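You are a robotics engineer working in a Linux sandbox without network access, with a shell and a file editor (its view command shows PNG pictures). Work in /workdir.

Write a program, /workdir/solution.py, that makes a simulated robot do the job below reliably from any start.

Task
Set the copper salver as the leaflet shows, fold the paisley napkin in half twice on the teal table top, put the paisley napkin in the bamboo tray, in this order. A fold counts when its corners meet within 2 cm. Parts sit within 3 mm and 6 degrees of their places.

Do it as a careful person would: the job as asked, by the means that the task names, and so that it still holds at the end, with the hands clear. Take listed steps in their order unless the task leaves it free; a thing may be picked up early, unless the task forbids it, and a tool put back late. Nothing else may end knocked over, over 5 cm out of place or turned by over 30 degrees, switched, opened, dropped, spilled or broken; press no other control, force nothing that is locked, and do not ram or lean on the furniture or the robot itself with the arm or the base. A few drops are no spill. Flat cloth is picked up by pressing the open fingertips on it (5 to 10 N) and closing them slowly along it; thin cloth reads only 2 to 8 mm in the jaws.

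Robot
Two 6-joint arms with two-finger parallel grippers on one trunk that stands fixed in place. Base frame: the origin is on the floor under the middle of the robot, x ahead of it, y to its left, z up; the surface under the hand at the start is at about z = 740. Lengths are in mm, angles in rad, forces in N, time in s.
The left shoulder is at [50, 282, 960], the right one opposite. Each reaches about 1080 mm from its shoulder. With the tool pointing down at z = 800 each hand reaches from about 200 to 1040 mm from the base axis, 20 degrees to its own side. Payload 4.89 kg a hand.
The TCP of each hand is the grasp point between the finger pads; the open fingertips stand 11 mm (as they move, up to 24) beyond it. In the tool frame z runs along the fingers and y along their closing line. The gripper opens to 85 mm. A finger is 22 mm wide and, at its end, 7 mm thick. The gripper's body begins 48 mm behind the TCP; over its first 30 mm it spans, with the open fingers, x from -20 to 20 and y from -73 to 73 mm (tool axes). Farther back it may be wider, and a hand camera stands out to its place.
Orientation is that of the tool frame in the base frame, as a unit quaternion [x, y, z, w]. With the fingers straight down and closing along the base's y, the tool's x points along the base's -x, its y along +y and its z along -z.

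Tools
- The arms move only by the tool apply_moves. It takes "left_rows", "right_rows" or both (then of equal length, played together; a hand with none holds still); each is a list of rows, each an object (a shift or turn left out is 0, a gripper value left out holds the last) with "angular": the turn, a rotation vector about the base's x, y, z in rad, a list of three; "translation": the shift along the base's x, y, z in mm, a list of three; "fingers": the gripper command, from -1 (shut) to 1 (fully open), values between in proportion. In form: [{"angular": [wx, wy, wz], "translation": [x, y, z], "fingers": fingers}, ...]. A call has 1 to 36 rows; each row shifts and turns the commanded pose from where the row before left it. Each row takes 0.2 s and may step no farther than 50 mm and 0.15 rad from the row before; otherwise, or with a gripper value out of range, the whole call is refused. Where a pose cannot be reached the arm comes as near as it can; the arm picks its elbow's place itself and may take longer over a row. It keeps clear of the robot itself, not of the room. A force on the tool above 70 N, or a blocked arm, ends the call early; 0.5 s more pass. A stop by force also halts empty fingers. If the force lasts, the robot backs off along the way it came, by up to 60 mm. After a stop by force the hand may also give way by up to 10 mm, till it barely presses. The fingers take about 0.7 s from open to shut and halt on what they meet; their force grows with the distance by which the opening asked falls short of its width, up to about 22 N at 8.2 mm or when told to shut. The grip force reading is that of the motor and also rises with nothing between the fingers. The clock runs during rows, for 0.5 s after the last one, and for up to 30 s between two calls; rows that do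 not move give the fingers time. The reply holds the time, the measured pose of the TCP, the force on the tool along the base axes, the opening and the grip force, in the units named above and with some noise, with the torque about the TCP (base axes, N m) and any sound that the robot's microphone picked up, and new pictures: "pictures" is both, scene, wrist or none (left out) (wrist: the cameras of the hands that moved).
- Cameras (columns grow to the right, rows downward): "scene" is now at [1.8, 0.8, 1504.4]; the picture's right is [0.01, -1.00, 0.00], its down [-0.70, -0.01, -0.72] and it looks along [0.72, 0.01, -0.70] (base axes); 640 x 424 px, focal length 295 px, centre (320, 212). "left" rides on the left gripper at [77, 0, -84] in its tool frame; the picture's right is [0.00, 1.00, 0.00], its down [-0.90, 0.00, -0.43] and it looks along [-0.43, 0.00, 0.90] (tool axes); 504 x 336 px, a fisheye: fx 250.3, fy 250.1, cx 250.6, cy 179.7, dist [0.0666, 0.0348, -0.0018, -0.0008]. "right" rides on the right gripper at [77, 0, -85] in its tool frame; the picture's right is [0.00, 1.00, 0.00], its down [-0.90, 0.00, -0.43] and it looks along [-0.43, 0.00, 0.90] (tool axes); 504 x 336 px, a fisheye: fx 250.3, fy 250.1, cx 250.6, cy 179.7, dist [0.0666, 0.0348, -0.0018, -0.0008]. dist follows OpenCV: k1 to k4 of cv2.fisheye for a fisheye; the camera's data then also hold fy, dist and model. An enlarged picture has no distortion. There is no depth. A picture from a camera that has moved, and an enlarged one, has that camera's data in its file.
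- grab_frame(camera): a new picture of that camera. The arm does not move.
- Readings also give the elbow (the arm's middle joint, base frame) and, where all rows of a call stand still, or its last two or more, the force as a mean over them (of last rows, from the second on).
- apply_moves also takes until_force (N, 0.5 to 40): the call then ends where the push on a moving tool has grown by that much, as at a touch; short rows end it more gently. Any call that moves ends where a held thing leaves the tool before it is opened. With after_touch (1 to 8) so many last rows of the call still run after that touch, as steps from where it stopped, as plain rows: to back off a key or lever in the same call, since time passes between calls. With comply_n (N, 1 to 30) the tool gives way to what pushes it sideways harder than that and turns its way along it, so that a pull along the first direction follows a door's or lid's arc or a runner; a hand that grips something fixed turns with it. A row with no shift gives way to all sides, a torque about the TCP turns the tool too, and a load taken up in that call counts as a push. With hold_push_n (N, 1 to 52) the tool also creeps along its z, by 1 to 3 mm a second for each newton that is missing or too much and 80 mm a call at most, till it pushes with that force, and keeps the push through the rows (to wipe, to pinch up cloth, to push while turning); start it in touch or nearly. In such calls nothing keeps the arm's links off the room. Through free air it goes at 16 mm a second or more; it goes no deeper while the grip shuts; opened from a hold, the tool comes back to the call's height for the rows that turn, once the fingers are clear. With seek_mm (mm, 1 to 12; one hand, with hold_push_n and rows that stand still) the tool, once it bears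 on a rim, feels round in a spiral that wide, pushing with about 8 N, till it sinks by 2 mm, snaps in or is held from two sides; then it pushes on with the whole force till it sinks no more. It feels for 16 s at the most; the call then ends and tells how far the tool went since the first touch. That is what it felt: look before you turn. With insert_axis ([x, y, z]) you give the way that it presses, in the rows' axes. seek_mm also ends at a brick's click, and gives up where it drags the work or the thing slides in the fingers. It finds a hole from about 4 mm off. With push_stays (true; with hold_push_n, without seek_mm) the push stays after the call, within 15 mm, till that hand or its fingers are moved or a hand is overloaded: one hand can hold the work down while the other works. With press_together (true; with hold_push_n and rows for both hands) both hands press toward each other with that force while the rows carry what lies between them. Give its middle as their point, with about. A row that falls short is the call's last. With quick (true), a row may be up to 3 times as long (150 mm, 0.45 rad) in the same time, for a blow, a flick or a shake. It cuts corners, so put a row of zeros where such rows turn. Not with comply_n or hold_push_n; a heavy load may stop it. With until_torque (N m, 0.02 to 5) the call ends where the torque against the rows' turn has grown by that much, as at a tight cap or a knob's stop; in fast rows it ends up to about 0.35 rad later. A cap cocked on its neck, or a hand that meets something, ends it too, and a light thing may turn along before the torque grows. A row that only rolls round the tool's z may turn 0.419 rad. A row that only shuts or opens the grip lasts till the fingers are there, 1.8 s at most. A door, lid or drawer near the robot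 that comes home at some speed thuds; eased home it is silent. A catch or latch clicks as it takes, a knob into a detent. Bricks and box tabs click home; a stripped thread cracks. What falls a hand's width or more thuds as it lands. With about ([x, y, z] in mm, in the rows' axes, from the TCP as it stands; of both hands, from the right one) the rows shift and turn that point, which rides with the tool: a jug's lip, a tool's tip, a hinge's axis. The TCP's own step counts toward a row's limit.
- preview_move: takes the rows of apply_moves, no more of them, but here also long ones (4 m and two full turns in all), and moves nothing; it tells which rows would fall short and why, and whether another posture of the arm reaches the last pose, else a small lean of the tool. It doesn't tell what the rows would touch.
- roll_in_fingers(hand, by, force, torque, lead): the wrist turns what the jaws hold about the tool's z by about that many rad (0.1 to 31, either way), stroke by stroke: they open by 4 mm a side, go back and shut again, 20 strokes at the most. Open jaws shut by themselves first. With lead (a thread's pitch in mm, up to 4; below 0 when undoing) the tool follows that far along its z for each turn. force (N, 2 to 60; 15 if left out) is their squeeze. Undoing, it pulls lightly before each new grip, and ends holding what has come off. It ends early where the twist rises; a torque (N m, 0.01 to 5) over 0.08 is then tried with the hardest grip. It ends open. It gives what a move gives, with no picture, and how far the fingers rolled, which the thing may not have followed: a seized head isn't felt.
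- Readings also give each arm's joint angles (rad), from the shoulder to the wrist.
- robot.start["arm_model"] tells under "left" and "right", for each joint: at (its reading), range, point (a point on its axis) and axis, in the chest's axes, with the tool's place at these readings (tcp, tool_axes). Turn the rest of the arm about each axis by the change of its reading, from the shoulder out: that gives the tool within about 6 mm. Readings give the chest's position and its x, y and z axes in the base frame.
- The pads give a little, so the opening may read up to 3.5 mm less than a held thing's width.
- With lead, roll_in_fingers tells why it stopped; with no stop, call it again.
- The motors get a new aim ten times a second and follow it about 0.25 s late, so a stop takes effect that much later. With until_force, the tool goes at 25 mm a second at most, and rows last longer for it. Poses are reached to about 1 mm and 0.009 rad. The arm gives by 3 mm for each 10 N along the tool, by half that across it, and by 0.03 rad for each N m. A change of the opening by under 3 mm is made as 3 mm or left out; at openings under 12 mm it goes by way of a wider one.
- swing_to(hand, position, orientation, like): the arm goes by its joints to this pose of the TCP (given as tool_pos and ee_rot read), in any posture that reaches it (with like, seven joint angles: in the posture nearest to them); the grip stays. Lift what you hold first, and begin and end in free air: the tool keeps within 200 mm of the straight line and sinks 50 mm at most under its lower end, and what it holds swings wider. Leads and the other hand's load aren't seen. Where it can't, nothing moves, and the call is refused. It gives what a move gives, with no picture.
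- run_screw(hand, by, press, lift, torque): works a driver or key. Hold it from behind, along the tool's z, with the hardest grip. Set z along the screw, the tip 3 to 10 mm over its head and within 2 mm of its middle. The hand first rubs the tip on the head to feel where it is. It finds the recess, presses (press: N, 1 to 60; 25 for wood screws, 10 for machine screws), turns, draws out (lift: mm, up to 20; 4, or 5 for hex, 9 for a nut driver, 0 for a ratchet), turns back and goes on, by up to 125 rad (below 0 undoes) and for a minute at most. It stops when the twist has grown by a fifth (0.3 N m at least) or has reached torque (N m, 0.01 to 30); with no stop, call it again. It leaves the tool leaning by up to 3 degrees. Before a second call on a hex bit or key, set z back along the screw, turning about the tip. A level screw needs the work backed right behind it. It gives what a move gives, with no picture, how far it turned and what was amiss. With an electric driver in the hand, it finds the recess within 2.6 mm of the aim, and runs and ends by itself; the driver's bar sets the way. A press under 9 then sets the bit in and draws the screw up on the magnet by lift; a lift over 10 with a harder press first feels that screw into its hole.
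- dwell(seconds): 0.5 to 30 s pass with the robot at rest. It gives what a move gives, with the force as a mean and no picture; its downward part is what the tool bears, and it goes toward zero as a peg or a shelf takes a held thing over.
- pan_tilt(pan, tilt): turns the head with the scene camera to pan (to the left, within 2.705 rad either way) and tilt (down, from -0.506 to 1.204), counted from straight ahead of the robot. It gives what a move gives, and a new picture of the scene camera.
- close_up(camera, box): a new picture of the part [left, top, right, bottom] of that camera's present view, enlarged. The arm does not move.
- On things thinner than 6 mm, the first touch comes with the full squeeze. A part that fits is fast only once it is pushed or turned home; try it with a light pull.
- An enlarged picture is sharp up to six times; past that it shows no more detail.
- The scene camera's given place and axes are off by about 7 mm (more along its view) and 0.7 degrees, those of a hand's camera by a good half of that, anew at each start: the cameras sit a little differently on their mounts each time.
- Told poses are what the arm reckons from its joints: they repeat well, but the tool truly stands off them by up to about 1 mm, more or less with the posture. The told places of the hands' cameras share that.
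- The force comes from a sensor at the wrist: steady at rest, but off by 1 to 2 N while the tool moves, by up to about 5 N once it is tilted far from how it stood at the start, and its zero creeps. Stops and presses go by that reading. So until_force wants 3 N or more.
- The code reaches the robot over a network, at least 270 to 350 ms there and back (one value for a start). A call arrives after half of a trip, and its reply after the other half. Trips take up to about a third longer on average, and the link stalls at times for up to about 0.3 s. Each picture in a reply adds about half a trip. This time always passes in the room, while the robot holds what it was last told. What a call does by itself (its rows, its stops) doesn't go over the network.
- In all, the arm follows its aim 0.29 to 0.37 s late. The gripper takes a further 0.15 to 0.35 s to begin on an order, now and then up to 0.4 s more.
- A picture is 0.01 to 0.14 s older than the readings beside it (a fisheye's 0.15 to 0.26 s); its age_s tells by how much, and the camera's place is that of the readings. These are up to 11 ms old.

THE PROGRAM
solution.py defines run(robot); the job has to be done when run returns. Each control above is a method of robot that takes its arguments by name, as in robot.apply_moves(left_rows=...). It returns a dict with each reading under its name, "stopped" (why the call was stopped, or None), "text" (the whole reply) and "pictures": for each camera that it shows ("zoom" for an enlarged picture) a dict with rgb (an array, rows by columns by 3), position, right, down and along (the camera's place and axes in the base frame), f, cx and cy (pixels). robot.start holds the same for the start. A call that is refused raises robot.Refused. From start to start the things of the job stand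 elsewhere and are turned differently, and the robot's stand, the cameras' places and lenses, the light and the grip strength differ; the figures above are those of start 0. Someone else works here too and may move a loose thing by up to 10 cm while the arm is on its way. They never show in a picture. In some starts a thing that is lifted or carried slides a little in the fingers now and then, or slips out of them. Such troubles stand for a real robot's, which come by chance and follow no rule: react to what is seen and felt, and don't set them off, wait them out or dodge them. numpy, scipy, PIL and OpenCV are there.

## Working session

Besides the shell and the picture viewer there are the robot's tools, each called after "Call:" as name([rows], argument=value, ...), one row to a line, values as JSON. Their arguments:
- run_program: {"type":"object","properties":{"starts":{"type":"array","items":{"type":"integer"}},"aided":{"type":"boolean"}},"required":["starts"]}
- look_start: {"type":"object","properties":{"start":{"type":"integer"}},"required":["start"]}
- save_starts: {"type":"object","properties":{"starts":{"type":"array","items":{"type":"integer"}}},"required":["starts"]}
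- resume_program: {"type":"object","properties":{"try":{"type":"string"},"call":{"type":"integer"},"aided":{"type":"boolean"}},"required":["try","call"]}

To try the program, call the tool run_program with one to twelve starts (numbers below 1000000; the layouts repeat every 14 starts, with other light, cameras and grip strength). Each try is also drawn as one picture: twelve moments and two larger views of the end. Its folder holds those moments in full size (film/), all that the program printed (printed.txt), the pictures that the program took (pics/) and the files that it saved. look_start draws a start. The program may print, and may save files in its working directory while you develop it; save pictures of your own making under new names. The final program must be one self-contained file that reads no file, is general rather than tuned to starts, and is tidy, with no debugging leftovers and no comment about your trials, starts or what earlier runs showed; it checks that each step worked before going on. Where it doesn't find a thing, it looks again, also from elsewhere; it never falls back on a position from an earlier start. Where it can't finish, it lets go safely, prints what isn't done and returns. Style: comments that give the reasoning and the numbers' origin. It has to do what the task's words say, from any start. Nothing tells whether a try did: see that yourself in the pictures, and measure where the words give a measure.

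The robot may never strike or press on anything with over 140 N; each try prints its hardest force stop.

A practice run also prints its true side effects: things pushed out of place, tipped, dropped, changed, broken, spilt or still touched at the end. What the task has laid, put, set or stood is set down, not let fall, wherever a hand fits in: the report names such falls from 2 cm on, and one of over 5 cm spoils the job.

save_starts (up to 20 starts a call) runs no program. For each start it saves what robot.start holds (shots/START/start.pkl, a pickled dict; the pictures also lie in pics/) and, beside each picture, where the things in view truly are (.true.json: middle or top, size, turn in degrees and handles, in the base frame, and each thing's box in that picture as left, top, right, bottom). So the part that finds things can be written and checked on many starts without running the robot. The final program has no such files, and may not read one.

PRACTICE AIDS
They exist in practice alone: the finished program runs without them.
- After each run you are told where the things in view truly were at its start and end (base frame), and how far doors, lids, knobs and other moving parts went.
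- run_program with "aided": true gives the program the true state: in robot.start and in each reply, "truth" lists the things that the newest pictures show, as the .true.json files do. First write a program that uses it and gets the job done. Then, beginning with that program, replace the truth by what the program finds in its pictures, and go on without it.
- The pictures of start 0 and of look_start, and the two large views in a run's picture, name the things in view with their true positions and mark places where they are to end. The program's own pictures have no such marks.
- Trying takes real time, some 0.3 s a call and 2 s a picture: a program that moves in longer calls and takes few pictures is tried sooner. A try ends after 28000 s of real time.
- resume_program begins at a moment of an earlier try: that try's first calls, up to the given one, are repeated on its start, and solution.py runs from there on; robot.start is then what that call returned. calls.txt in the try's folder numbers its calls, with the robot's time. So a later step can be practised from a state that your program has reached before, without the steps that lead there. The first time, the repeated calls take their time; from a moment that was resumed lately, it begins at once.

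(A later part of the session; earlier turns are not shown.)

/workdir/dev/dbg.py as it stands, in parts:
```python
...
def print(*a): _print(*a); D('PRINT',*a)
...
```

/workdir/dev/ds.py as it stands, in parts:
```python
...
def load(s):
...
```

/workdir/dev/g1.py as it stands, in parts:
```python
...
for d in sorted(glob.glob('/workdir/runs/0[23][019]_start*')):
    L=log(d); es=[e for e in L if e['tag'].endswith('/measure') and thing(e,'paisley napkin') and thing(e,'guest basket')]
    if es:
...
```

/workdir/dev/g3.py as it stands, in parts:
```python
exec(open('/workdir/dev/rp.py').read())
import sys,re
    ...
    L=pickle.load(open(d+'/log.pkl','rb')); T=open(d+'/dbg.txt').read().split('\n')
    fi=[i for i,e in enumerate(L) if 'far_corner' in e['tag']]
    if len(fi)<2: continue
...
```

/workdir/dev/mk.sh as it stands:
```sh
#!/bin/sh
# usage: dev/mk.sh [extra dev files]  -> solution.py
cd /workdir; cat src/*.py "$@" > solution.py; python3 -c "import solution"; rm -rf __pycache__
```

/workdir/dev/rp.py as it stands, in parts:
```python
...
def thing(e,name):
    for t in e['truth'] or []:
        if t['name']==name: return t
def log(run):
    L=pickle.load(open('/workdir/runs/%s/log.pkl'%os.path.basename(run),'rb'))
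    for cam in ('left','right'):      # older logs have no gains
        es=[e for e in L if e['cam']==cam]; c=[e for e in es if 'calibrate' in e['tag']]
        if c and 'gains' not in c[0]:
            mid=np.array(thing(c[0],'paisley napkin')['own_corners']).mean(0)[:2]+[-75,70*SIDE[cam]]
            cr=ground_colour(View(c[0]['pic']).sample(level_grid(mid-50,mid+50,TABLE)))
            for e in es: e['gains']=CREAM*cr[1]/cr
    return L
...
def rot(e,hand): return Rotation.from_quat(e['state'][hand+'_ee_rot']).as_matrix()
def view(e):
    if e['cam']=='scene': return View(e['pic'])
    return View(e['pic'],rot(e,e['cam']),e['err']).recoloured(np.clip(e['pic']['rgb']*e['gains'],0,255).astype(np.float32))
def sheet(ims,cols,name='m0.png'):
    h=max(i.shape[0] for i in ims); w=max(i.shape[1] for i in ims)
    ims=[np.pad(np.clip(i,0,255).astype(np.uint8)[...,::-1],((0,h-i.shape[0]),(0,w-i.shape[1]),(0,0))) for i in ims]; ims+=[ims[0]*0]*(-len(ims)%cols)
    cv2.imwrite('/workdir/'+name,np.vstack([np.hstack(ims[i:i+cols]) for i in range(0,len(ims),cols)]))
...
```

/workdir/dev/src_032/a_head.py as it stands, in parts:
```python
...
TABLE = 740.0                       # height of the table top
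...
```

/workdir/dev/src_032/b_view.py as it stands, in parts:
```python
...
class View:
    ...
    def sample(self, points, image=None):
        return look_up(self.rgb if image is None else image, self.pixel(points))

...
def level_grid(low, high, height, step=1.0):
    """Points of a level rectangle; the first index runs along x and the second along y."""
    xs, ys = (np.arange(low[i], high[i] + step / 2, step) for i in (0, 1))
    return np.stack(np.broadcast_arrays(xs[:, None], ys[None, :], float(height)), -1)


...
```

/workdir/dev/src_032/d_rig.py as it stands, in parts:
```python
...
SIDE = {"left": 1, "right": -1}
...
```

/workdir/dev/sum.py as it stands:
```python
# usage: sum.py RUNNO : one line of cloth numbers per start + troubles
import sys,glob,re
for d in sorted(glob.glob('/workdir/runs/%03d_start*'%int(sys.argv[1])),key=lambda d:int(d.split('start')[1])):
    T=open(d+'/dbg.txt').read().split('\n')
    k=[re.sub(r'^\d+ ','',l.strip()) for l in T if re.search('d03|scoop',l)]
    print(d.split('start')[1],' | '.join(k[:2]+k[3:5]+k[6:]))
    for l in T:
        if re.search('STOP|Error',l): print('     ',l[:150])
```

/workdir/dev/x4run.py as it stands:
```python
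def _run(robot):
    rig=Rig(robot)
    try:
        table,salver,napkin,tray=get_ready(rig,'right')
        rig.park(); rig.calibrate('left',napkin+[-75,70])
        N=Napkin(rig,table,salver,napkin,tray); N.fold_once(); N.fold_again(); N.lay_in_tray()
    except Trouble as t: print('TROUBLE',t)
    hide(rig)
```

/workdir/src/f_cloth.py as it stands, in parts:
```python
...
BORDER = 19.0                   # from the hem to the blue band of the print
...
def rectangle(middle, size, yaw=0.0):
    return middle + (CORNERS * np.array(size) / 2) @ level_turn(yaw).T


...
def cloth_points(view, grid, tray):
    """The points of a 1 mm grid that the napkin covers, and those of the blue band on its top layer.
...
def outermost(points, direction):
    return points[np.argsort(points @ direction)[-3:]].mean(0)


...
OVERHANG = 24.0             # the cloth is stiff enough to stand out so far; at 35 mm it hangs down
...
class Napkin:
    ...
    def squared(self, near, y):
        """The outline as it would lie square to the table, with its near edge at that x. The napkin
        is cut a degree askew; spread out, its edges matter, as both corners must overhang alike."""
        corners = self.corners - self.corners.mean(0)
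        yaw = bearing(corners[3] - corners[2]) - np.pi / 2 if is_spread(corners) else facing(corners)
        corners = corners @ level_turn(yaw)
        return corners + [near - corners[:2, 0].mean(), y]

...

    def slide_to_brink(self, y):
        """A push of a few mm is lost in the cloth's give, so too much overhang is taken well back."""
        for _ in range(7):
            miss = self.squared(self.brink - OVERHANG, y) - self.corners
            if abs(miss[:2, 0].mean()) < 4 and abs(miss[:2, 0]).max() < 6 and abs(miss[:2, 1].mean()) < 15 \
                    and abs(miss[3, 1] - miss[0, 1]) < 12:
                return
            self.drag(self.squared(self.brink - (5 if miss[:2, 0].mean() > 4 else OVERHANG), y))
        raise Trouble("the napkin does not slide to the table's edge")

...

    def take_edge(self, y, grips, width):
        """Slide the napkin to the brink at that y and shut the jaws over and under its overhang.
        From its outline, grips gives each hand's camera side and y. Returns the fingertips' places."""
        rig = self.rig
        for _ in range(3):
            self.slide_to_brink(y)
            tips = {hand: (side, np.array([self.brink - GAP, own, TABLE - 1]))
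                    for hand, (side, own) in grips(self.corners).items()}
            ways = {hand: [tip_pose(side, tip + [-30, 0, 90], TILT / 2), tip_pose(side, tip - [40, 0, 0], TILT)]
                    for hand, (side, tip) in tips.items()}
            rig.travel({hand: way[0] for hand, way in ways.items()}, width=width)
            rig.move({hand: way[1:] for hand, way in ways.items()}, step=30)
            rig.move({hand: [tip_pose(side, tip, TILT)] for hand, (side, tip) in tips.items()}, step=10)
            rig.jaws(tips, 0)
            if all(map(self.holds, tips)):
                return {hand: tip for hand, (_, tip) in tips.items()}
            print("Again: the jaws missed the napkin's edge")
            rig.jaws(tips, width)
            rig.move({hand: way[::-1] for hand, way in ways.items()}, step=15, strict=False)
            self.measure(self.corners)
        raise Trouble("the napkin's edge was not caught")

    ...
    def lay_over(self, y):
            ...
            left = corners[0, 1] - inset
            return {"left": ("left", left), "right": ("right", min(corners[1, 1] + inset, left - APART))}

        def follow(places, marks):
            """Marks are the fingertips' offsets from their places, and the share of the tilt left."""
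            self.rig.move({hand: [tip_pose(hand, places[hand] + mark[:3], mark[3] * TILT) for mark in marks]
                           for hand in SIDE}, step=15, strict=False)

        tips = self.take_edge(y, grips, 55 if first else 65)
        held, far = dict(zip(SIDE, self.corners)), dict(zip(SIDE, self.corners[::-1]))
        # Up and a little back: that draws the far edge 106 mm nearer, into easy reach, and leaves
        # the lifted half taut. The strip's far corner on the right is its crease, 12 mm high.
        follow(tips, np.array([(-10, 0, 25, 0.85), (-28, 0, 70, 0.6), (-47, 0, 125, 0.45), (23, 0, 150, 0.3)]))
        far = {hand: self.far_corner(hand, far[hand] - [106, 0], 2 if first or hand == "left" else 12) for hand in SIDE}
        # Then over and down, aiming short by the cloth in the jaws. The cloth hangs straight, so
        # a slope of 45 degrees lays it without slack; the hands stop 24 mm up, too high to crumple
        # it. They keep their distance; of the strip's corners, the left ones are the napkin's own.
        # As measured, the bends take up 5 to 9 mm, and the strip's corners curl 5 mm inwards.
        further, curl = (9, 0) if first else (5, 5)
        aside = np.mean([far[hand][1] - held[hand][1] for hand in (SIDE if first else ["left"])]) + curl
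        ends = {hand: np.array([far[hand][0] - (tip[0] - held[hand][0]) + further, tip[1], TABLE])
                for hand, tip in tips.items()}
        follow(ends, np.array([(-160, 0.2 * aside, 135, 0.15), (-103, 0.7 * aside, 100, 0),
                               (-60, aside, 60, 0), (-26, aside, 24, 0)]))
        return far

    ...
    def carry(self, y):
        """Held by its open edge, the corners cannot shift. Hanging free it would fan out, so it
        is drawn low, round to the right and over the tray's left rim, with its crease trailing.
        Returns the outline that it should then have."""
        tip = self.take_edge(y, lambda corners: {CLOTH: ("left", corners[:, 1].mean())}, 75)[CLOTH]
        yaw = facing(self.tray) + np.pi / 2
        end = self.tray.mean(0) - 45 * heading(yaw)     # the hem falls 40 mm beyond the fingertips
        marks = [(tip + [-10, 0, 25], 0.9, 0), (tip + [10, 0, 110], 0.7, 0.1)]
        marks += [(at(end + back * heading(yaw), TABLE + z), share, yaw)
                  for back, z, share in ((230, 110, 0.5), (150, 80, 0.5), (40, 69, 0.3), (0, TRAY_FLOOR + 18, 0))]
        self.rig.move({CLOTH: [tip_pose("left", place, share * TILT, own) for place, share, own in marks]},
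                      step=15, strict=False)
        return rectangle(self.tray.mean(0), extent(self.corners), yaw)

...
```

```bash
cd /workdir; python3 - <<'E'
p='src/f_cloth.py'; s=open(p).read()
def rep(a,b):
    global s
    assert s.count(a)==1,(s.count(a),a); s=s.replace(a,b)
rep("""        # As measured, the bends take up 5 to 9 mm, and the strip's corners curl 5 mm inwards.
        further, curl = (9, 0) if first else (5, 5)
""","""        # As measured, one layer runs straighter to the jaws than two do and so needs them further
        # ahead, and the left corners curl a little inwards.
        further, curl = (23, 1) if first else (9, 3)
""")
open(p,'w').write(s)
E
dev/mk.sh dev/dbg.py dev/x4.py dev/x4run.py
```

```text
(no output)
```

Call:
run_program(starts=[62,65,66,74,76,77,78], aided=true)

```text
start 62: the program ran to its end; ended at 291 s after 116 calls; force stops 0; side effects: none; picture: runs/040_start62/film.png
truly, at the start (base frame, mm): glass holder middle [686.0, 448.0, 760.0], turned 107.0 degrees; guest glass middle [783.0, 547.0, 780.0], turned 114.0 degrees; glass holder middle [751.0, 348.0, 760.0], turned 87.0 degrees; guest glass middle [631.0, 284.0, 780.0], turned -144.0 degrees; sugar pot middle [748.0, 164.0, 760.0], turned -95.0 degrees; sugar pot lid middle [658.0, 193.0, 755.0], turned -97.0 degrees; paisley napkin middle [788.0, -70.0, 740.0], its own corners [[606.0, 102.0, 741.0], [620.0, -241.0, 741.0], [961.0, -235.0, 741.0], [947.0, 109.0, 741.0]], 100% lying open; teal table top top [963.0, -50.0, 740.0], turned -90.0 degrees; guest basket top [875.0, -435.0, 745.0], turned -82.0 degrees; copper salver middle [878.0, 280.0, 746.0], turned -90.0 degrees; bamboo tray middle [875.0, -435.0, 754.0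], turned -82.0 degrees
truly, at the end (base frame, mm): glass holder middle [751.0, 348.0, 760.0], turned 87.0 degrees; guest glass middle [631.0, 284.0, 780.0], turned -144.0 degrees; sugar pot middle [748.0, 164.0, 760.0], turned -95.0 degrees; sugar pot lid middle [658.0, 193.0, 755.0], turned -97.0 degrees; paisley napkin middle [878.0, -431.0, 750.0], its own corners [[973.0, -507.0, 747.0], [972.0, -493.0, 747.0], [974.0, -493.0, 746.0], [966.0, -494.0, 749.0]], 27% lying open; teal table top top [963.0, -50.0, 740.0], turned -90.0 degrees; guest basket top [875.0, -435.0, 745.0], turned -82.0 degrees

start 65: the program ran to its end; ended at 296 s after 112 calls; force stops 0; side effects: none; picture: runs/040_start65/film.png
truly, at the start (base frame, mm): glass holder middle [867.0, 338.0, 760.0], turned 56.0 degrees; guest glass middle [669.0, 267.0, 780.0], turned -84.0 degrees; glass holder middle [750.0, 181.0, 760.0], turned 92.0 degrees; guest glass middle [653.0, 358.0, 780.0], turned 156.0 degrees; sugar pot middle [649.0, 180.0, 760.0], turned -82.0 degrees; sugar pot lid middle [650.0, 65.0, 755.0], turned 54.0 degrees; paisley napkin middle [851.0, -175.0, 740.0], its own corners [[683.0, 11.0, 741.0], [670.0, -333.0, 741.0], [1011.0, -353.0, 741.0], [1024.0, -9.0, 741.0]], 100% lying open; teal table top top [963.0, -150.0, 740.0], turned -90.0 degrees; guest basket top [839.0, -517.0, 745.0], turned -94.0 degrees; bamboo tray middle [839.0, -517.0, 754.0], turned -94.0 degrees; copper salver middle [878.0, 180.0, 746.0], turned -90.0 degrees
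truly, at the end (base frame, mm): guest glass middle [669.0, 267.0, 780.0], turned -84.0 degrees; glass holder middle [750.0, 181.0, 760.0], turned 92.0 degrees; sugar pot middle [649.0, 180.0, 760.0], turned -82.0 degrees; sugar pot lid middle [650.0, 65.0, 755.0], turned 54.0 degrees; paisley napkin middle [843.0, -516.0, 749.0], its own corners [[920.0, -606.0, 749.0], [913.0, -604.0, 748.0], [917.0, -603.0, 746.0], [906.0, -588.0, 758.0]], 26% lying open; teal table top top [963.0, -150.0, 740.0], turned -90.0 degrees; guest basket top [839.0, -517.0, 745.0], turned -94.0 degrees

start 66: the program ran to its end; ended at 290 s after 116 calls; force stops 0; side effects: none; picture: runs/040_start66/film.png
truly, at the start (base frame, mm): glass holder middle [786.0, 558.0, 760.0], turned -169.0 degrees; guest glass middle [700.0, 456.0, 780.0], turned 104.0 degrees; glass holder middle [771.0, 351.0, 760.0], turned 91.0 degrees; guest glass middle [687.0, 372.0, 780.0], turned -85.0 degrees; sugar pot middle [767.0, 257.0, 760.0], turned 94.0 degrees; sugar pot lid middle [681.0, 287.0, 755.0], turned -115.0 degrees; paisley napkin middle [880.0, 20.0, 740.0], its own corners [[705.0, 199.0, 741.0], [705.0, -144.0, 741.0], [1046.0, -151.0, 741.0], [1046.0, 192.0, 741.0]], 100% lying open; teal table top top [1013.0, 50.0, 740.0], turned -90.0 degrees; guest basket top [913.0, -329.0, 745.0], turned -79.0 degrees; copper salver middle [928.0, 380.0, 746.0], turned -90.0 degrees
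truly, at the end (base frame, mm): guest glass middle [700.0, 456.0, 780.0], turned 104.0 degrees; glass holder middle [771.0, 351.0, 760.0], turned 91.0 degrees; guest glass middle [687.0, 372.0, 780.0], turned -85.0 degrees; sugar pot middle [767.0, 257.0, 760.0], turned 94.0 degrees; sugar pot lid middle [681.0, 287.0, 755.0], turned -115.0 degrees; paisley napkin middle [918.0, -324.0, 749.0], its own corners [[1010.0, -395.0, 748.0], [1010.0, -394.0, 747.0], [1013.0, -392.0, 746.0], [1000.0, -388.0, 749.0]], 27% lying open; teal table top top [1013.0, 50.0, 740.0], turned -90.0 degrees; guest basket top [913.0, -329.0, 745.0], turned -79.0 degrees

start 74: the program ran to its end; ended at 295 s after 112 calls; force stops 0; side effects: none; picture: runs/040_start74/film.png
truly, at the start (base frame, mm): glass holder middle [809.0, 417.0, 760.0], turned -174.0 degrees; guest glass middle [634.0, 338.0, 780.0], turned -35.0 degrees; glass holder middle [749.0, 235.0, 760.0], turned 101.0 degrees; guest glass middle [668.0, 218.0, 780.0], turned -112.0 degrees; sugar pot middle [744.0, 107.0, 760.0], turned 123.0 degrees; sugar pot lid middle [642.0, 70.0, 755.0], turned -75.0 degrees; paisley napkin middle [855.0, -157.0, 740.0], its own corners [[676.0, 18.0, 741.0], [684.0, -325.0, 741.0], [1025.0, -325.0, 741.0], [1018.0, 19.0, 741.0]], 100% lying open; teal table top top [963.0, -150.0, 740.0], turned -90.0 degrees; guest basket top [893.0, -513.0, 745.0], turned -103.0 degrees; copper salver middle [878.0, 180.0, 746.0], turned -90.0 degrees
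truly, at the end (base frame, mm): glass holder middle [749.0, 235.0, 760.0], turned 101.0 degrees; guest glass middle [668.0, 218.0, 780.0], turned -112.0 degrees; sugar pot middle [744.0, 107.0, 760.0], turned 123.0 degrees; sugar pot lid middle [642.0, 70.0, 755.0], turned -75.0 degrees; paisley napkin middle [896.0, -509.0, 749.0], its own corners [[955.0, -613.0, 748.0], [950.0, -610.0, 747.0], [953.0, -610.0, 746.0], [948.0, -602.0, 749.0]], 27% lying open; teal table top top [963.0, -150.0, 740.0], turned -90.0 degrees; guest basket top [893.0, -513.0, 745.0], turned -103.0 degrees

start 76: the program ran to its end; ended at 291 s after 116 calls; force stops 0; side effects: none; picture: runs/040_start76/film.png
truly, at the start (base frame, mm): glass holder middle [686.0, 448.0, 760.0], turned 107.0 degrees; guest glass middle [783.0, 547.0, 780.0], turned 114.0 degrees; glass holder middle [751.0, 348.0, 760.0], turned 87.0 degrees; guest glass middle [631.0, 284.0, 780.0], turned -144.0 degrees; sugar pot middle [748.0, 164.0, 760.0], turned -95.0 degrees; sugar pot lid middle [658.0, 193.0, 755.0], turned -97.0 degrees; paisley napkin middle [788.0, -70.0, 740.0], its own corners [[606.0, 102.0, 741.0], [620.0, -241.0, 741.0], [961.0, -235.0, 741.0], [947.0, 109.0, 741.0]], 100% lying open; teal table top top [963.0, -50.0, 740.0], turned -90.0 degrees; guest basket top [875.0, -435.0, 745.0], turned -82.0 degrees
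truly, at the end (base frame, mm): glass holder middle [751.0, 348.0, 760.0], turned 87.0 degrees; guest glass middle [631.0, 284.0, 780.0], turned -144.0 degrees; sugar pot middle [748.0, 164.0, 760.0], turned -95.0 degrees; sugar pot lid middle [658.0, 193.0, 755.0], turned -97.0 degrees; paisley napkin middle [881.0, -434.0, 749.0], its own corners [[977.0, -511.0, 748.0], [977.0, -499.0, 747.0], [972.0, -499.0, 746.0], [963.0, -501.0, 749.0]], 27% lying open; teal table top top [963.0, -50.0, 740.0], turned -90.0 degrees; guest basket top [875.0, -435.0, 745.0], turned -82.0 degrees

start 77: the program ran to its end; ended at 291 s after 112 calls; force stops 0; side effects: none; picture: runs/040_start77/film.png
truly, at the start (base frame, mm): glass holder middle [840.0, 344.0, 760.0], turned 57.0 degrees; guest glass middle [735.0, 287.0, 780.0], turned 101.0 degrees; glass holder middle [782.0, 180.0, 760.0], turned 93.0 degrees; guest glass middle [703.0, 195.0, 780.0], turned 4.0 degrees; sugar pot middle [795.0, 90.0, 760.0], turned -89.0 degrees; sugar pot lid middle [706.0, 84.0, 755.0], turned 101.0 degrees; paisley napkin middle [853.0, -172.0, 740.0], its own corners [[674.0, 3.0, 741.0], [682.0, -341.0, 741.0], [1023.0, -339.0, 741.0], [1015.0, 4.0, 741.0]], 100% lying open; teal table top top [1013.0, -150.0, 740.0], turned -90.0 degrees; guest basket top [883.0, -508.0, 745.0], turned -93.0 degrees; copper salver middle [928.0, 180.0, 746.0], turned -90.0 degrees
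truly, at the end (base frame, mm): guest glass middle [735.0, 287.0, 780.0], turned 101.0 degrees; glass holder middle [782.0, 180.0, 760.0], turned 93.0 degrees; guest glass middle [703.0, 195.0, 780.0], turned 4.0 degrees; sugar pot middle [795.0, 90.0, 760.0], turned -89.0 degrees; sugar pot lid middle [706.0, 84.0, 755.0], turned 101.0 degrees; paisley napkin middle [885.0, -505.0, 748.0], its own corners [[960.0, -599.0, 749.0], [957.0, -595.0, 747.0], [957.0, -593.0, 746.0], [948.0, -591.0, 749.0]], 27% lying open; teal table top top [1013.0, -150.0, 740.0], turned -90.0 degrees; guest basket top [883.0, -508.0, 745.0], turned -93.0 degrees

start 78: the program ran to its end; ended at 286 s after 114 calls; force stops 0; side effects: none; picture: runs/040_start78/film.png
truly, at the start (base frame, mm): glass holder middle [850.0, 386.0, 760.0], turned 134.0 degrees; guest glass middle [683.0, 355.0, 780.0], turned -88.0 degrees; glass holder middle [695.0, 191.0, 760.0], turned 89.0 degrees; guest glass middle [713.0, 88.0, 780.0], turned -1.0 degrees; sugar pot middle [605.0, 250.0, 760.0], turned -120.0 degrees; sugar pot lid middle [637.0, 105.0, 755.0], turned -88.0 degrees; paisley napkin middle [840.0, -158.0, 740.0], its own corners [[664.0, 20.0, 741.0], [666.0, -324.0, 741.0], [1007.0, -328.0, 741.0], [1005.0, 15.0, 741.0]], 100% lying open; teal table top top [963.0, -150.0, 740.0], turned -90.0 degrees; guest basket top [871.0, -462.0, 745.0], turned -90.0 degrees; copper salver middle [878.0, 180.0, 746.0], turned -90.0 degrees
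truly, at the end (base frame, mm): glass holder middle [695.0, 191.0, 760.0], turned 89.0 degrees; guest glass middle [713.0, 88.0, 780.0], turned -1.0 degrees; sugar pot middle [605.0, 250.0, 760.0], turned -120.0 degrees; sugar pot lid middle [637.0, 105.0, 755.0], turned -88.0 degrees; paisley napkin middle [876.0, -461.0, 749.0], its own corners [[958.0, -549.0, 748.0], [951.0, -546.0, 747.0], [958.0, -540.0, 746.0], [940.0, -543.0, 749.0]], 27% lying open; teal table top top [963.0, -150.0, 740.0], turned -90.0 degrees; guest basket top [871.0, -462.0, 745.0], turned -90.0 degrees
```

```bash
cd /workdir; python3 dev/sum.py 40 | grep -v STOP; python3 dev/g3.py 40
```

```text
62 scoop [1.7, 1.7] | d03 [9,-2] d12 [-6,2] | scoop [2.8, 2.0] | d03 [10,4] d12 [-2,-4] d32 [6,-7] MAX 18 | scoop [3.9] | d03 [7,-13] d12 [-2,0] d32 [-8,-1] MAX 15
65 scoop [1.4, 1.4] | d03 [10,-3] d12 [-7,-1] | scoop [2.5, 2.5] | d03 [16,15] d12 [0,-5] d32 [-12,-12] MAX 24 | scoop [3.6] | d03 [14,-18] d12 [-4,-1] d32 [-11,15] MAX 25
66 scoop [1.6, 1.6] | d03 [10,-2] d12 [-4,2] | scoop [2.0, 2.3] | d03 [6,8] d12 [-1,-4] d32 [-5,-11] MAX 13 | scoop [4.4] | d03 [10,-7] d12 [-3,-2] d32 [-13,4] MAX 14
74 scoop [1.4, 1.4] | d03 [10,-2] d12 [-5,0] | scoop [2.2, 2.2] | d03 [3,11] d12 [0,-4] d32 [-2,-8] MAX 11 | scoop [3.6] | d03 [7,-11] d12 [-3,0] d32 [-5,8] MAX 13
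76 scoop [2.0, 2.0] | d03 [15,-1] d12 [2,1] | scoop [2.4, 2.4] | d03 [7,16] d12 [-2,3] d32 [7,-12] MAX 18 | scoop [4.0] | d03 [14,-10] d12 [5,0] d32 [-9,-2] MAX 17
77 scoop [2.0, 1.7] | d03 [11,-1] d12 [-1,1] | scoop [2.4, 2.4] | d03 [3,14] d12 [0,-1] d32 [1,-10] MAX 14 | scoop [3.7] | d03 [12,-8] d12 [0,-2] d32 [-9,2] MAX 14
78 scoop [2.0, 1.5] | d03 [18,-7] d12 [-8,-5] | scoop [2.5, 2.0] | d03 [0,19] d12 [6,-6] d32 [9,-16] MAX 19 | scoop [3.5] | d03 [18,-6] d12 [-7,-6] d32 [-18,-3] MAX 19
40_start62 l depth 18.0 bel 20 farerr   0 moved  -1 land    9 (  10) | r depth 15.8 bel 21 farerr  -4 moved   0 land   -6 (   3) top 19
40_start65 l depth 19.1 bel 20 farerr  -3 moved  -1 land   10 (  13) | r depth 15.2 bel 22 farerr  -2 moved   0 land   -7 (   2) top 19
40_start66 l depth 19.4 bel 20 farerr   0 moved   0 land   10 (  11) | r depth 17.2 bel 21 farerr  -2 moved   0 land   -4 (   2) top 19
40_start74 l depth 17.8 bel 20 farerr  -0 moved  -1 land   10 (  12) | r depth 17.2 bel 21 farerr  -4 moved   0 land   -5 (   2) top 19
40_start76 l depth 18.7 bel 20 farerr   0 moved  -2 land   15 (  14) | r depth 18.2 bel 20 farerr  -2 moved   5 land    2 (  11) top 20
40_start77 l depth 18.4 bel 22 farerr   0 moved   0 land   11 (  15) | r depth 18.6 bel 19 farerr  -2 moved   0 land   -1 (   1) top 19
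40_start78 l depth 19.4 bel 20 farerr   4 moved  -1 land   18 (  14) | r depth 10.2 bel 22 farerr  -3 moved   0 land   -8 (   7) top 19
```

```bash
cd /workdir; cat > dev/g4.py <<'E'
# g4.py RUN starts.. : rectified views before fold 2, after it, and in the tray
exec(open('/workdir/dev/rp.py').read())
import sys
ims=[]
for s in sys.argv[2:]:
    L=log('%03d_start%s'%(int(sys.argv[1]),s)); fi=[i for i,e in enumerate(L) if 'far_corner' in e['tag']]
    ms=[i for i,e in enumerate(L) if e['tag'].endswith('/measure')]
    for i,k in ((fi[2]-1,0),(fi[3]+1,0),(ms[-2],0),(ms[-1],0)):
        e=L[i]; C=np.array(thing(e,'paisley napkin')['own_corners']); c=C[k,:2]
        g=level_grid(c-75,c+75,C[k,2],0.5); im=view(e).sample(g)[::-1,::-1].copy()
        cv2.putText(im,'%s:%d'%(s,e['n']),(4,16),0,.55,(255,0,0),2); ims.append(im)
sheet(ims,4)
E
python3 dev/g4.py 40 65 62 74
```

```text
(no output)
```

View /workdir/m0.png

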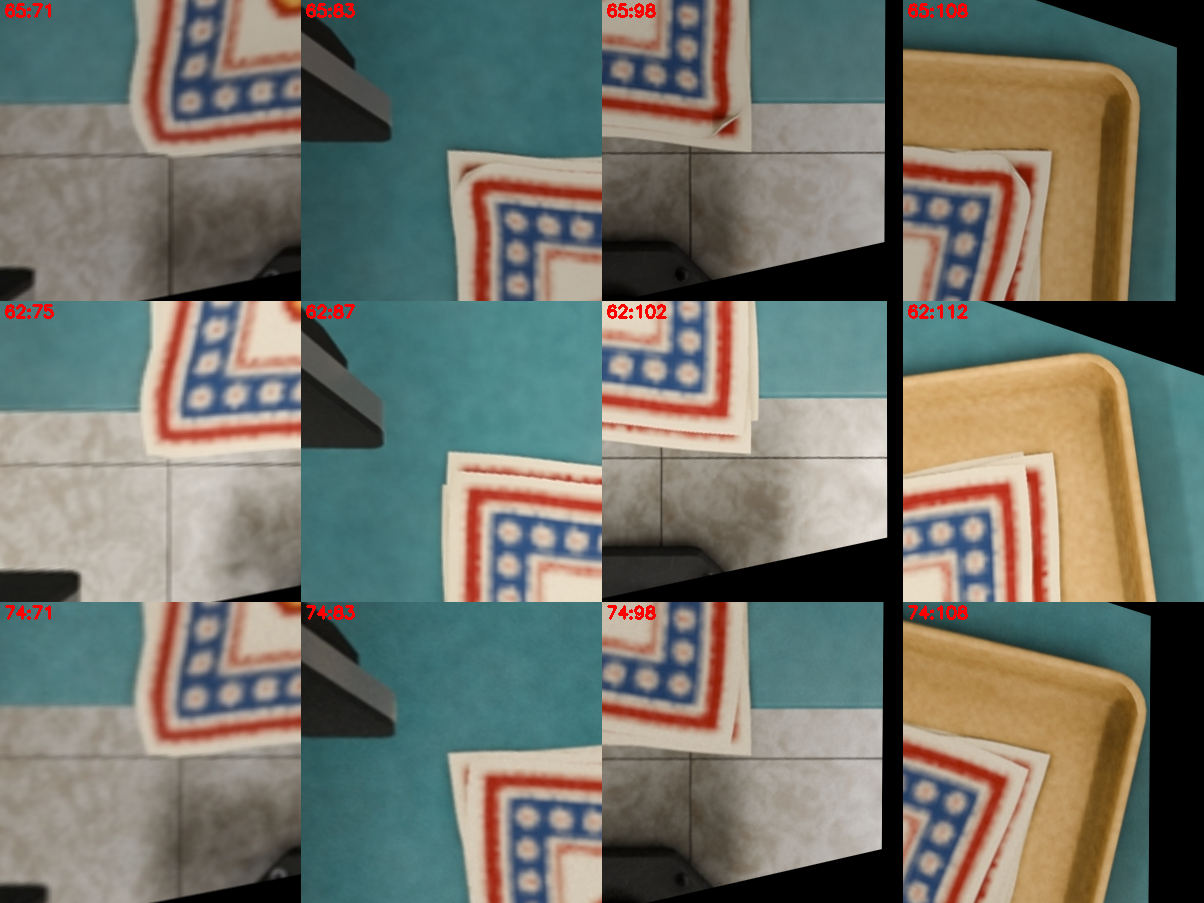

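```bash
cd /workdir; cat > dev/g5.py <<'E'
exec(open('/workdir/dev/rp.py').read())
import sys
for d in sorted(sum([glob.glob('/workdir/runs/%03d_start*'%int(a)) for a in sys.argv[1:]],[])):
    L=pickle.load(open(d+'/log.pkl','rb')); T=open(d+'/dbg.txt').read().split('\n')
    fi=[i for i,e in enumerate(L) if 'far_corner' in e['tag']]
    if len(fi)<4: continue
    br=float([l for l in T if l.startswith('brink')][0].split()[1])
    G=lambda i:np.array(thing(L[i],'paisley napkin')['own_corners'])-[br,0,740]
    e=L[fi[3]]; R=rot(e,'left'); tip=np.array(e['state']['left_tool_pos'])+25*R[:,2]-[br,0,740]
    B,C,A=G(fi[2]-1),G(fi[3]),G(fi[3]+1); F=G(fi[0]-1)
    f=lambda x:'%3.0f'%x
    print(d[-10:],'f1',*map(f,(*F[0,::2],*F[1,::2])),'| f2 x,z c0',*map(f,B[0,::2]),'c3',*map(f,B[3,::2]),'| depth',*[f((tip-C[k])@R[:,2]) for k in (0,3)],'side',*[f((C[k]-tip)[1]) for k in (0,3)],'| land',*map(f,(A[0,0]-A[2,0],A[3,0]-A[2,0])),'z3',f(A[3,2]))
E
python3 dev/g5.py 30 38 39 40
```

```text
30_start35 f1 -24  -6 -22  -9 | f2 x,z c0 -24  -8 c3 -30  -9 | depth  23  26 side  24   8 | land   6   7 z3   4
30_start36 f1 -24  -6 -22 -10 | f2 x,z c0 -23  -5 c3 -27  -7 | depth  19  23 side  24  15 | land   3   3 z3   4
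30_start37 f1 -22  -7 -22 -13 | f2 x,z c0 -16  -3 c3 -24  -4 | depth  16  21 side  22  18 | land   6   6 z3   4
30_start38 f1 -22  -5 -20  -8 | f2 x,z c0 -18  -2 c3 -22  -3 | depth  16  20 side  24  14 | land   4   1 z3   6
30_start39 f1 -24  -7 -22 -10 | f2 x,z c0 -20   1 c3 -24   0 | depth  16  21 side  25  16 | land   0   1 z3   4
30_start40 f1 -22  -5 -22 -11 | f2 x,z c0 -22  -7 c3 -30 -10 | depth  19  27 side  23  13 | land   4   4 z3   4
30_start41 f1 -23  -5 -22  -9 | f2 x,z c0 -19  -2 c3 -25  -3 | depth  21  23 side  23  16 | land   5   3 z3   4
38_start62 f1 -22  -4 -20  -8 | f2 x,z c0 -20  -3 c3 -26  -4 | depth  24  23 side  16   9 | land   7  -2 z3   4
38_start64 f1 -22  -5 -22  -9 | f2 x,z c0 -23  -7 c3 -29  -8 | depth  26  30 side  18  -1 | land  16  15 z3   3
38_start65 f1 -23  -7 -21 -10 | f2 x,z c0 -25 -11 c3 -29 -12 | depth  24  26 side  24   7 | land  -5  -5 z3   4
38_start66 f1 -20  -4 -22  -9 | f2 x,z c0 -20  -7 c3 -27  -5 | depth  19  24 side  22  -1 | land  18  18 z3   3
38_start67 f1 -23  -6 -21  -9 | f2 x,z c0 -23  -8 c3 -28 -10 | depth  23  26 side  19   5 | land   1  -2 z3   4
38_start69 f1 -22  -6 -21  -9 | f2 x,z c0 -21  -4 c3 -26  -6 | depth  23  24 side  19   8 | land   2  -3 z3   4
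38_start70 f1 -22  -6 -22 -11 | f2 x,z c0 -23  -8 c3 -28  -8 | depth  23  26 side  21   0 | land   4   3 z3   4
38_start71 f1 -23  -8 -21 -11 | f2 x,z c0 -21  -9 c3 -26  -9 | depth  18  21 side  21   9 | land  -1  -3 z3   4
39_start62 f1 -22  -4 -20  -8 | f2 x,z c0 -20  -3 c3 -26  -5 | depth  22  26 side  13  15 | land  -2  -1 z3   3
39_start64 f1 -22  -4 -22 -10 | f2 x,z c0 -20  -2 c3 -24  -4 | depth  18  20 side  18  17 | land  -1  -1 z3   3
39_start65 f1 -23  -7 -21 -10 | f2 x,z c0 -24  -6 c3 -28  -9 | depth  23  26 side  16  15 | land -11 -11 z3   5
39_start66 f1 -22  -5 -22  -9 | f2 x,z c0 -19  -2 c3 -21  -2 | depth  16  18 side  20  18 | land  -7 -10 z3   4
39_start72 f1 -23  -5 -24 -10 | f2 x,z c0   1   2 c3   1   1 | depth -13 -113 side  19 -138 | land -185 -199 z3  27
39_start73 f1 -20  -4 -20  -8 | f2 x,z c0 -20  -5 c3 -22  -7 | depth  23  22 side  14  17 | land  -1  -3 z3   4
39_start74 f1 -22  -6 -20 -10 | f2 x,z c0 -20  -3 c3 -26  -6 | depth  18  24 side  17  17 | land  -5  -4 z3   3
39_start75 f1 -24  -6 -22 -10 | f2 x,z c0 -20  -2 c3 -23  -3 | depth  17  20 side  21  19 | land  -2  -3 z3   4
40_start62 f1 -22  -5 -20  -8 | f2 x,z c0 -21  -5 c3 -23  -5 | depth  27  24 side  19  13 | land  16   6 z3   4
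40_start65 f1 -23  -7 -21 -10 | f2 x,z c0 -25 -13 c3 -27 -13 | depth  26  12 side  22   5 | land   4 -12 z3  13
40_start66 f1 -23  -5 -22  -9 | f2 x,z c0 -20  -3 c3 -23  -4 | depth  15  19 side  22  12 | land   1  -5 z3   6
40_start74 f1 -22  -5 -20  -9 | f2 x,z c0 -24  -8 c3 -26  -8 | depth  24  23 side  21   9 | land   1  -2 z3   4
40_start76 f1 -24  -6 -22  -9 | f2 x,z c0 -23  -5 c3 -25  -4 | depth  23  25 side  20   2 | land  14   7 z3   4
40_start77 f1 -24  -7 -21  -8 | f2 x,z c0 -26  -8 c3 -26  -7 | depth  23  23 side  23  10 | land   4   1 z3   5
40_start78 f1 -23  -7 -22 -11 | f2 x,z c0 -21  -7 c3 -28  -7 | depth  23  29 side  20   1 | land   9   9 z3   4
```

```bash
cd /workdir; cat > dev/g6.py <<'E'
exec(open('/workdir/dev/rp.py').read())
import sys
rows=[]
for d in sorted(sum([glob.glob('/workdir/runs/%03d_start*'%int(a)) for a in sys.argv[1:]],[])):
    L=log(d); T=open(d+'/dbg.txt').read().split('\n')
    fi=[i for i,e in enumerate(L) if 'far_corner' in e['tag']]
    if len(fi)<4 or d.endswith('39_start72'): continue
    br=float([l for l in T if l.startswith('brink')][0].split()[1]); ks=[j for j,l in enumerate(T) if ' far l' in l]
    row=[br%50-38.5]
    for f,k,items in ((fi[0],ks[0],(('left',0,0),('right',1,1))),(fi[2],ks[1],(('left',0,0),('left',3,0)))):
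        seen=np.array(eval([l for l in T[:k] if ' seen ' in l][-1].split()[2]))+[br,0]
        mid=seen.mean(0); g=level_grid((br-15,mid[1]-330),(br+335,mid[1]+330),TABLE+2)
        _,band=cloth_points(view(L[f-1]),g,rectangle(np.array([0,-2000]),(9,9)))
        e=L[f+1]; C=np.array(thing(e,'paisley napkin')['own_corners'])
        for h,c,sc in items:
            R=rot(e,h); tip=np.array(e['state'][h+'_tool_pos'])+25*R[:,2]
            b=outermost(band,[-1,SIDE[h]])[0]-BORDER
            row+=[(tip-C[c])@R[:,2],br-4-seen[sc,0],br-4-b]
    rows.append(row)
rows=np.array(rows); print('brink err',rows[:,0].round(1))
for j,n in enumerate(('f1 left','f1 right','f2 c0','f2 c3')):
    t,s,b=rows[:,1+3*j:4+3*j].T; ok=t>13
    print(n,'true %.1f sd %.1f | true-seen %.1f sd %.1f | true-band %.1f sd %.1f'%(t[ok].mean(),t[ok].std(),(t-s)[ok].mean(),(t-s)[ok].std(),(t-b)[ok].mean(),(t-b)[ok].std()))
E
python3 dev/g6.py 30 31 38 39 40
```

```text
brink err [ 1.   0.5 -1.   0.   0.5  0.5  0.5 -0.5  0.   0.   0.5  0.  -0.5  1.   0.   0.5 -0.5  0.5 -0.5 -0.5 -0.5 -1.5  0.   0.5 -0.5  0.5 -1.  -1.   0.5 -0.5 -0.5  0.5 -1.   0.5  0.5 -0.5]
f1 left true 18.2 sd 1.2 | true-seen -2.1 sd 1.4 | true-band 2.0 sd 4.3
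f1 right true 18.0 sd 1.6 | true-seen -3.1 sd 1.6 | true-band -0.6 sd 1.5
f2 c0 true 20.6 sd 3.1 | true-seen 1.2 sd 3.5 | true-band 3.8 sd 2.4
f2 c3 true 22.9 sd 2.9 | true-seen 3.5 sd 3.3 | true-band 6.2 sd 2.6
```

```bash
cd /workdir; python3 - <<'E'
p='src/f_cloth.py'; s=open(p).read()
def rep(a,b):
    global s
    assert s.count(a)==1,(s.count(a),a); s=s.replace(a,b)
rep("further, curl = (23, 1) if first else (9, 3)","further, curl = (21, 3) if first else (7, 3)")
rep("def slide_to_brink(self, y):","def slide_to_brink(self, y, overhang):")
rep("miss = self.squared(self.brink - OVERHANG, y) - self.corners","miss = self.squared(self.brink - overhang, y) - self.corners")
rep("(5 if miss[:2, 0].mean() > 4 else OVERHANG)","(5 if miss[:2, 0].mean() > 4 else overhang)")
rep("def take_edge(self, y, grips, width):","def take_edge(self, y, overhang, grips, width):")
rep("self.slide_to_brink(y)","self.slide_to_brink(y, overhang)")
rep("""        tips = self.take_edge(y, grips, 55 if first else 65)
""","""        # The strip's lower layer stands out 4 mm further than is seen from above.
        tips = self.take_edge(y, OVERHANG, grips, 55) if first else self.take_edge(y, OVERHANG - 4, grips, 65)
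""")
rep("self.take_edge(y, lambda corners","self.take_edge(y, OVERHANG, lambda corners")
open(p,'w').write(s)
E
dev/mk.sh dev/dbg.py dev/x4.py dev/x4run.py
```

```text
(no output)
```

Call:
run_program(starts=[62,65,78,79,80,81], aided=true)

```text
start 62: the program ran to its end; ended at 304 s after 122 calls; force stops 0; side effects: none; picture: runs/041_start62/film.png
truly, at the start (base frame, mm): glass holder middle [686.0, 448.0, 760.0], turned 107.0 degrees; guest glass middle [783.0, 547.0, 780.0], turned 114.0 degrees; glass holder middle [751.0, 348.0, 760.0], turned 87.0 degrees; guest glass middle [631.0, 284.0, 780.0], turned -144.0 degrees; sugar pot middle [748.0, 164.0, 760.0], turned -95.0 degrees; sugar pot lid middle [658.0, 193.0, 755.0], turned -97.0 degrees; paisley napkin middle [788.0, -70.0, 740.0], its own corners [[606.0, 102.0, 741.0], [620.0, -241.0, 741.0], [961.0, -235.0, 741.0], [947.0, 109.0, 741.0]], 100% lying open; teal table top top [963.0, -50.0, 740.0], turned -90.0 degrees; guest basket top [875.0, -435.0, 745.0], turned -82.0 degrees; copper salver middle [878.0, 280.0, 746.0], turned -90.0 degrees; bamboo tray middle [875.0, -435.0, 754.0], turned -82.0 degrees
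truly, at the end (base frame, mm): glass holder middle [751.0, 348.0, 760.0], turned 87.0 degrees; guest glass middle [631.0, 284.0, 780.0], turned -144.0 degrees; sugar pot middle [748.0, 164.0, 760.0], turned -95.0 degrees; sugar pot lid middle [658.0, 193.0, 755.0], turned -97.0 degrees; paisley napkin middle [877.0, -429.0, 751.0], its own corners [[970.0, -502.0, 748.0], [968.0, -494.0, 747.0], [972.0, -495.0, 746.0], [965.0, -493.0, 749.0]], 26% lying open; teal table top top [963.0, -50.0, 740.0], turned -90.0 degrees; guest basket top [875.0, -435.0, 745.0], turned -82.0 degrees

start 65: the program ran to its end; ended at 294 s after 112 calls; force stops 0; side effects: none; picture: runs/041_start65/film.png
truly, at the start (base frame, mm): glass holder middle [867.0, 338.0, 760.0], turned 56.0 degrees; guest glass middle [669.0, 267.0, 780.0], turned -84.0 degrees; glass holder middle [750.0, 181.0, 760.0], turned 92.0 degrees; guest glass middle [653.0, 358.0, 780.0], turned 156.0 degrees; sugar pot middle [649.0, 180.0, 760.0], turned -82.0 degrees; sugar pot lid middle [650.0, 65.0, 755.0], turned 54.0 degrees; paisley napkin middle [851.0, -175.0, 740.0], its own corners [[683.0, 11.0, 741.0], [670.0, -333.0, 741.0], [1011.0, -353.0, 741.0], [1024.0, -9.0, 741.0]], 100% lying open; teal table top top [963.0, -150.0, 740.0], turned -90.0 degrees; guest basket top [839.0, -517.0, 745.0], turned -94.0 degrees; bamboo tray middle [839.0, -517.0, 754.0], turned -94.0 degrees; copper salver middle [878.0, 180.0, 746.0], turned -90.0 degrees
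truly, at the end (base frame, mm): guest glass middle [669.0, 267.0, 780.0], turned -84.0 degrees; glass holder middle [750.0, 181.0, 760.0], turned 92.0 degrees; sugar pot middle [649.0, 180.0, 760.0], turned -82.0 degrees; sugar pot lid middle [650.0, 65.0, 755.0], turned 54.0 degrees; paisley napkin middle [845.0, -517.0, 749.0], its own corners [[920.0, -609.0, 748.0], [916.0, -605.0, 747.0], [918.0, -605.0, 746.0], [914.0, -600.0, 749.0]], 26% lying open; teal table top top [963.0, -150.0, 740.0], turned -90.0 degrees; guest basket top [839.0, -517.0, 745.0], turned -94.0 degrees

start 78: the program ran to its end; ended at 302 s after 120 calls; force stops 0; side effects: none; picture: runs/041_start78/film.png
truly, at the start (base frame, mm): glass holder middle [850.0, 386.0, 760.0], turned 134.0 degrees; guest glass middle [683.0, 355.0, 780.0], turned -88.0 degrees; glass holder middle [695.0, 191.0, 760.0], turned 89.0 degrees; guest glass middle [713.0, 88.0, 780.0], turned -1.0 degrees; sugar pot middle [605.0, 250.0, 760.0], turned -120.0 degrees; sugar pot lid middle [637.0, 105.0, 755.0], turned -88.0 degrees; paisley napkin middle [840.0, -158.0, 740.0], its own corners [[664.0, 20.0, 741.0], [666.0, -324.0, 741.0], [1007.0, -328.0, 741.0], [1005.0, 15.0, 741.0]], 100% lying open; teal table top top [963.0, -150.0, 740.0], turned -90.0 degrees; guest basket top [871.0, -462.0, 745.0], turned -90.0 degrees; copper salver middle [878.0, 180.0, 746.0], turned -90.0 degrees
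truly, at the end (base frame, mm): glass holder middle [695.0, 191.0, 760.0], turned 89.0 degrees; guest glass middle [713.0, 88.0, 780.0], turned -1.0 degrees; sugar pot middle [605.0, 250.0, 760.0], turned -120.0 degrees; sugar pot lid middle [637.0, 105.0, 755.0], turned -88.0 degrees; paisley napkin middle [875.0, -459.0, 749.0], its own corners [[958.0, -542.0, 747.0], [945.0, -545.0, 746.0], [954.0, -544.0, 746.0], [952.0, -535.0, 749.0]], 27% lying open; teal table top top [963.0, -150.0, 740.0], turned -90.0 degrees; guest basket top [871.0, -462.0, 745.0], turned -90.0 degrees

start 79: the program ran to its end; ended at 301 s after 114 calls; force stops 0; side effects: none; picture: runs/041_start79/film.png
truly, at the start (base frame, mm): glass holder middle [867.0, 338.0, 760.0], turned 56.0 degrees; guest glass middle [669.0, 267.0, 780.0], turned -84.0 degrees; glass holder middle [750.0, 181.0, 760.0], turned 92.0 degrees; guest glass middle [653.0, 358.0, 780.0], turned 156.0 degrees; sugar pot middle [649.0, 180.0, 760.0], turned -82.0 degrees; sugar pot lid middle [650.0, 65.0, 755.0], turned 54.0 degrees; paisley napkin middle [851.0, -175.0, 740.0], its own corners [[683.0, 11.0, 741.0], [670.0, -333.0, 741.0], [1011.0, -353.0, 741.0], [1024.0, -9.0, 741.0]], 100% lying open; teal table top top [963.0, -150.0, 740.0], turned -90.0 degrees; guest basket top [839.0, -517.0, 745.0], turned -94.0 degrees; copper salver middle [878.0, 180.0, 746.0], turned -90.0 degrees; bamboo tray middle [839.0, -517.0, 754.0], turned -94.0 degrees
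truly, at the end (base frame, mm): guest glass middle [669.0, 267.0, 780.0], turned -84.0 degrees; glass holder middle [750.0, 181.0, 760.0], turned 92.0 degrees; sugar pot middle [649.0, 180.0, 760.0], turned -82.0 degrees; sugar pot lid middle [650.0, 65.0, 755.0], turned 54.0 degrees; paisley napkin middle [842.0, -513.0, 749.0], its own corners [[921.0, -604.0, 748.0], [911.0, -601.0, 747.0], [915.0, -602.0, 746.0], [920.0, -591.0, 749.0]], 27% lying open; teal table top top [963.0, -150.0, 740.0], turned -90.0 degrees; guest basket top [839.0, -517.0, 745.0], turned -94.0 degrees

start 80: the program ran to its end; ended at 309 s after 120 calls; force stops 0; side effects: none; picture: runs/041_start80/film.png
truly, at the start (base frame, mm): glass holder middle [786.0, 558.0, 760.0], turned -169.0 degrees; guest glass middle [700.0, 456.0, 780.0], turned 104.0 degrees; glass holder middle [771.0, 351.0, 760.0], turned 91.0 degrees; guest glass middle [687.0, 372.0, 780.0], turned -85.0 degrees; sugar pot middle [767.0, 257.0, 760.0], turned 94.0 degrees; sugar pot lid middle [681.0, 287.0, 755.0], turned -115.0 degrees; paisley napkin middle [880.0, 20.0, 740.0], its own corners [[705.0, 199.0, 741.0], [705.0, -144.0, 741.0], [1046.0, -151.0, 741.0], [1046.0, 192.0, 741.0]], 100% lying open; teal table top top [1013.0, 50.0, 740.0], turned -90.0 degrees; guest basket top [913.0, -329.0, 745.0], turned -79.0 degrees
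truly, at the end (base frame, mm): guest glass middle [700.0, 456.0, 780.0], turned 104.0 degrees; glass holder middle [771.0, 351.0, 760.0], turned 91.0 degrees; guest glass middle [687.0, 372.0, 780.0], turned -85.0 degrees; sugar pot middle [767.0, 257.0, 760.0], turned 94.0 degrees; sugar pot lid middle [681.0, 287.0, 755.0], turned -115.0 degrees; paisley napkin middle [915.0, -322.0, 749.0], its own corners [[1006.0, -394.0, 748.0], [1004.0, -394.0, 747.0], [1012.0, -391.0, 746.0], [1000.0, -384.0, 749.0]], 27% lying open; teal table top top [1013.0, 50.0, 740.0], turned -90.0 degrees; guest basket top [913.0, -329.0, 745.0], turned -79.0 degrees

start 81: the program ran to its end; ended at 284 s after 112 calls; force stops 0; side effects: none; picture: runs/041_start81/film.png
truly, at the start (base frame, mm): glass holder middle [687.0, 423.0, 760.0], turned 91.0 degrees; guest glass middle [826.0, 379.0, 780.0], turned 127.0 degrees; glass holder middle [670.0, 179.0, 760.0], turned 77.0 degrees; guest glass middle [721.0, 315.0, 780.0], turned -89.0 degrees; sugar pot middle [735.0, 83.0, 760.0], turned -92.0 degrees; sugar pot lid middle [648.0, 69.0, 755.0], turned -90.0 degrees; paisley napkin middle [819.0, -131.0, 740.0], its own corners [[630.0, 33.0, 741.0], [658.0, -309.0, 741.0], [999.0, -288.0, 741.0], [971.0, 54.0, 741.0]], 100% lying open; teal table top top [963.0, -150.0, 740.0], turned -90.0 degrees; guest basket top [791.0, -551.0, 745.0], turned -100.0 degrees; copper salver middle [878.0, 180.0, 746.0], turned -90.0 degrees; bamboo tray middle [791.0, -551.0, 754.0], turned -100.0 degrees
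truly, at the end (base frame, mm): glass holder middle [670.0, 179.0, 760.0], turned 77.0 degrees; guest glass middle [721.0, 315.0, 780.0], turned -89.0 degrees; sugar pot middle [735.0, 83.0, 760.0], turned -92.0 degrees; sugar pot lid middle [648.0, 69.0, 755.0], turned -90.0 degrees; paisley napkin middle [798.0, -543.0, 749.0], its own corners [[860.0, -640.0, 748.0], [860.0, -641.0, 747.0], [864.0, -641.0, 746.0], [856.0, -629.0, 749.0]], 27% lying open; teal table top top [963.0, -150.0, 740.0], turned -90.0 degrees; guest basket top [791.0, -551.0, 745.0], turned -100.0 degrees
```

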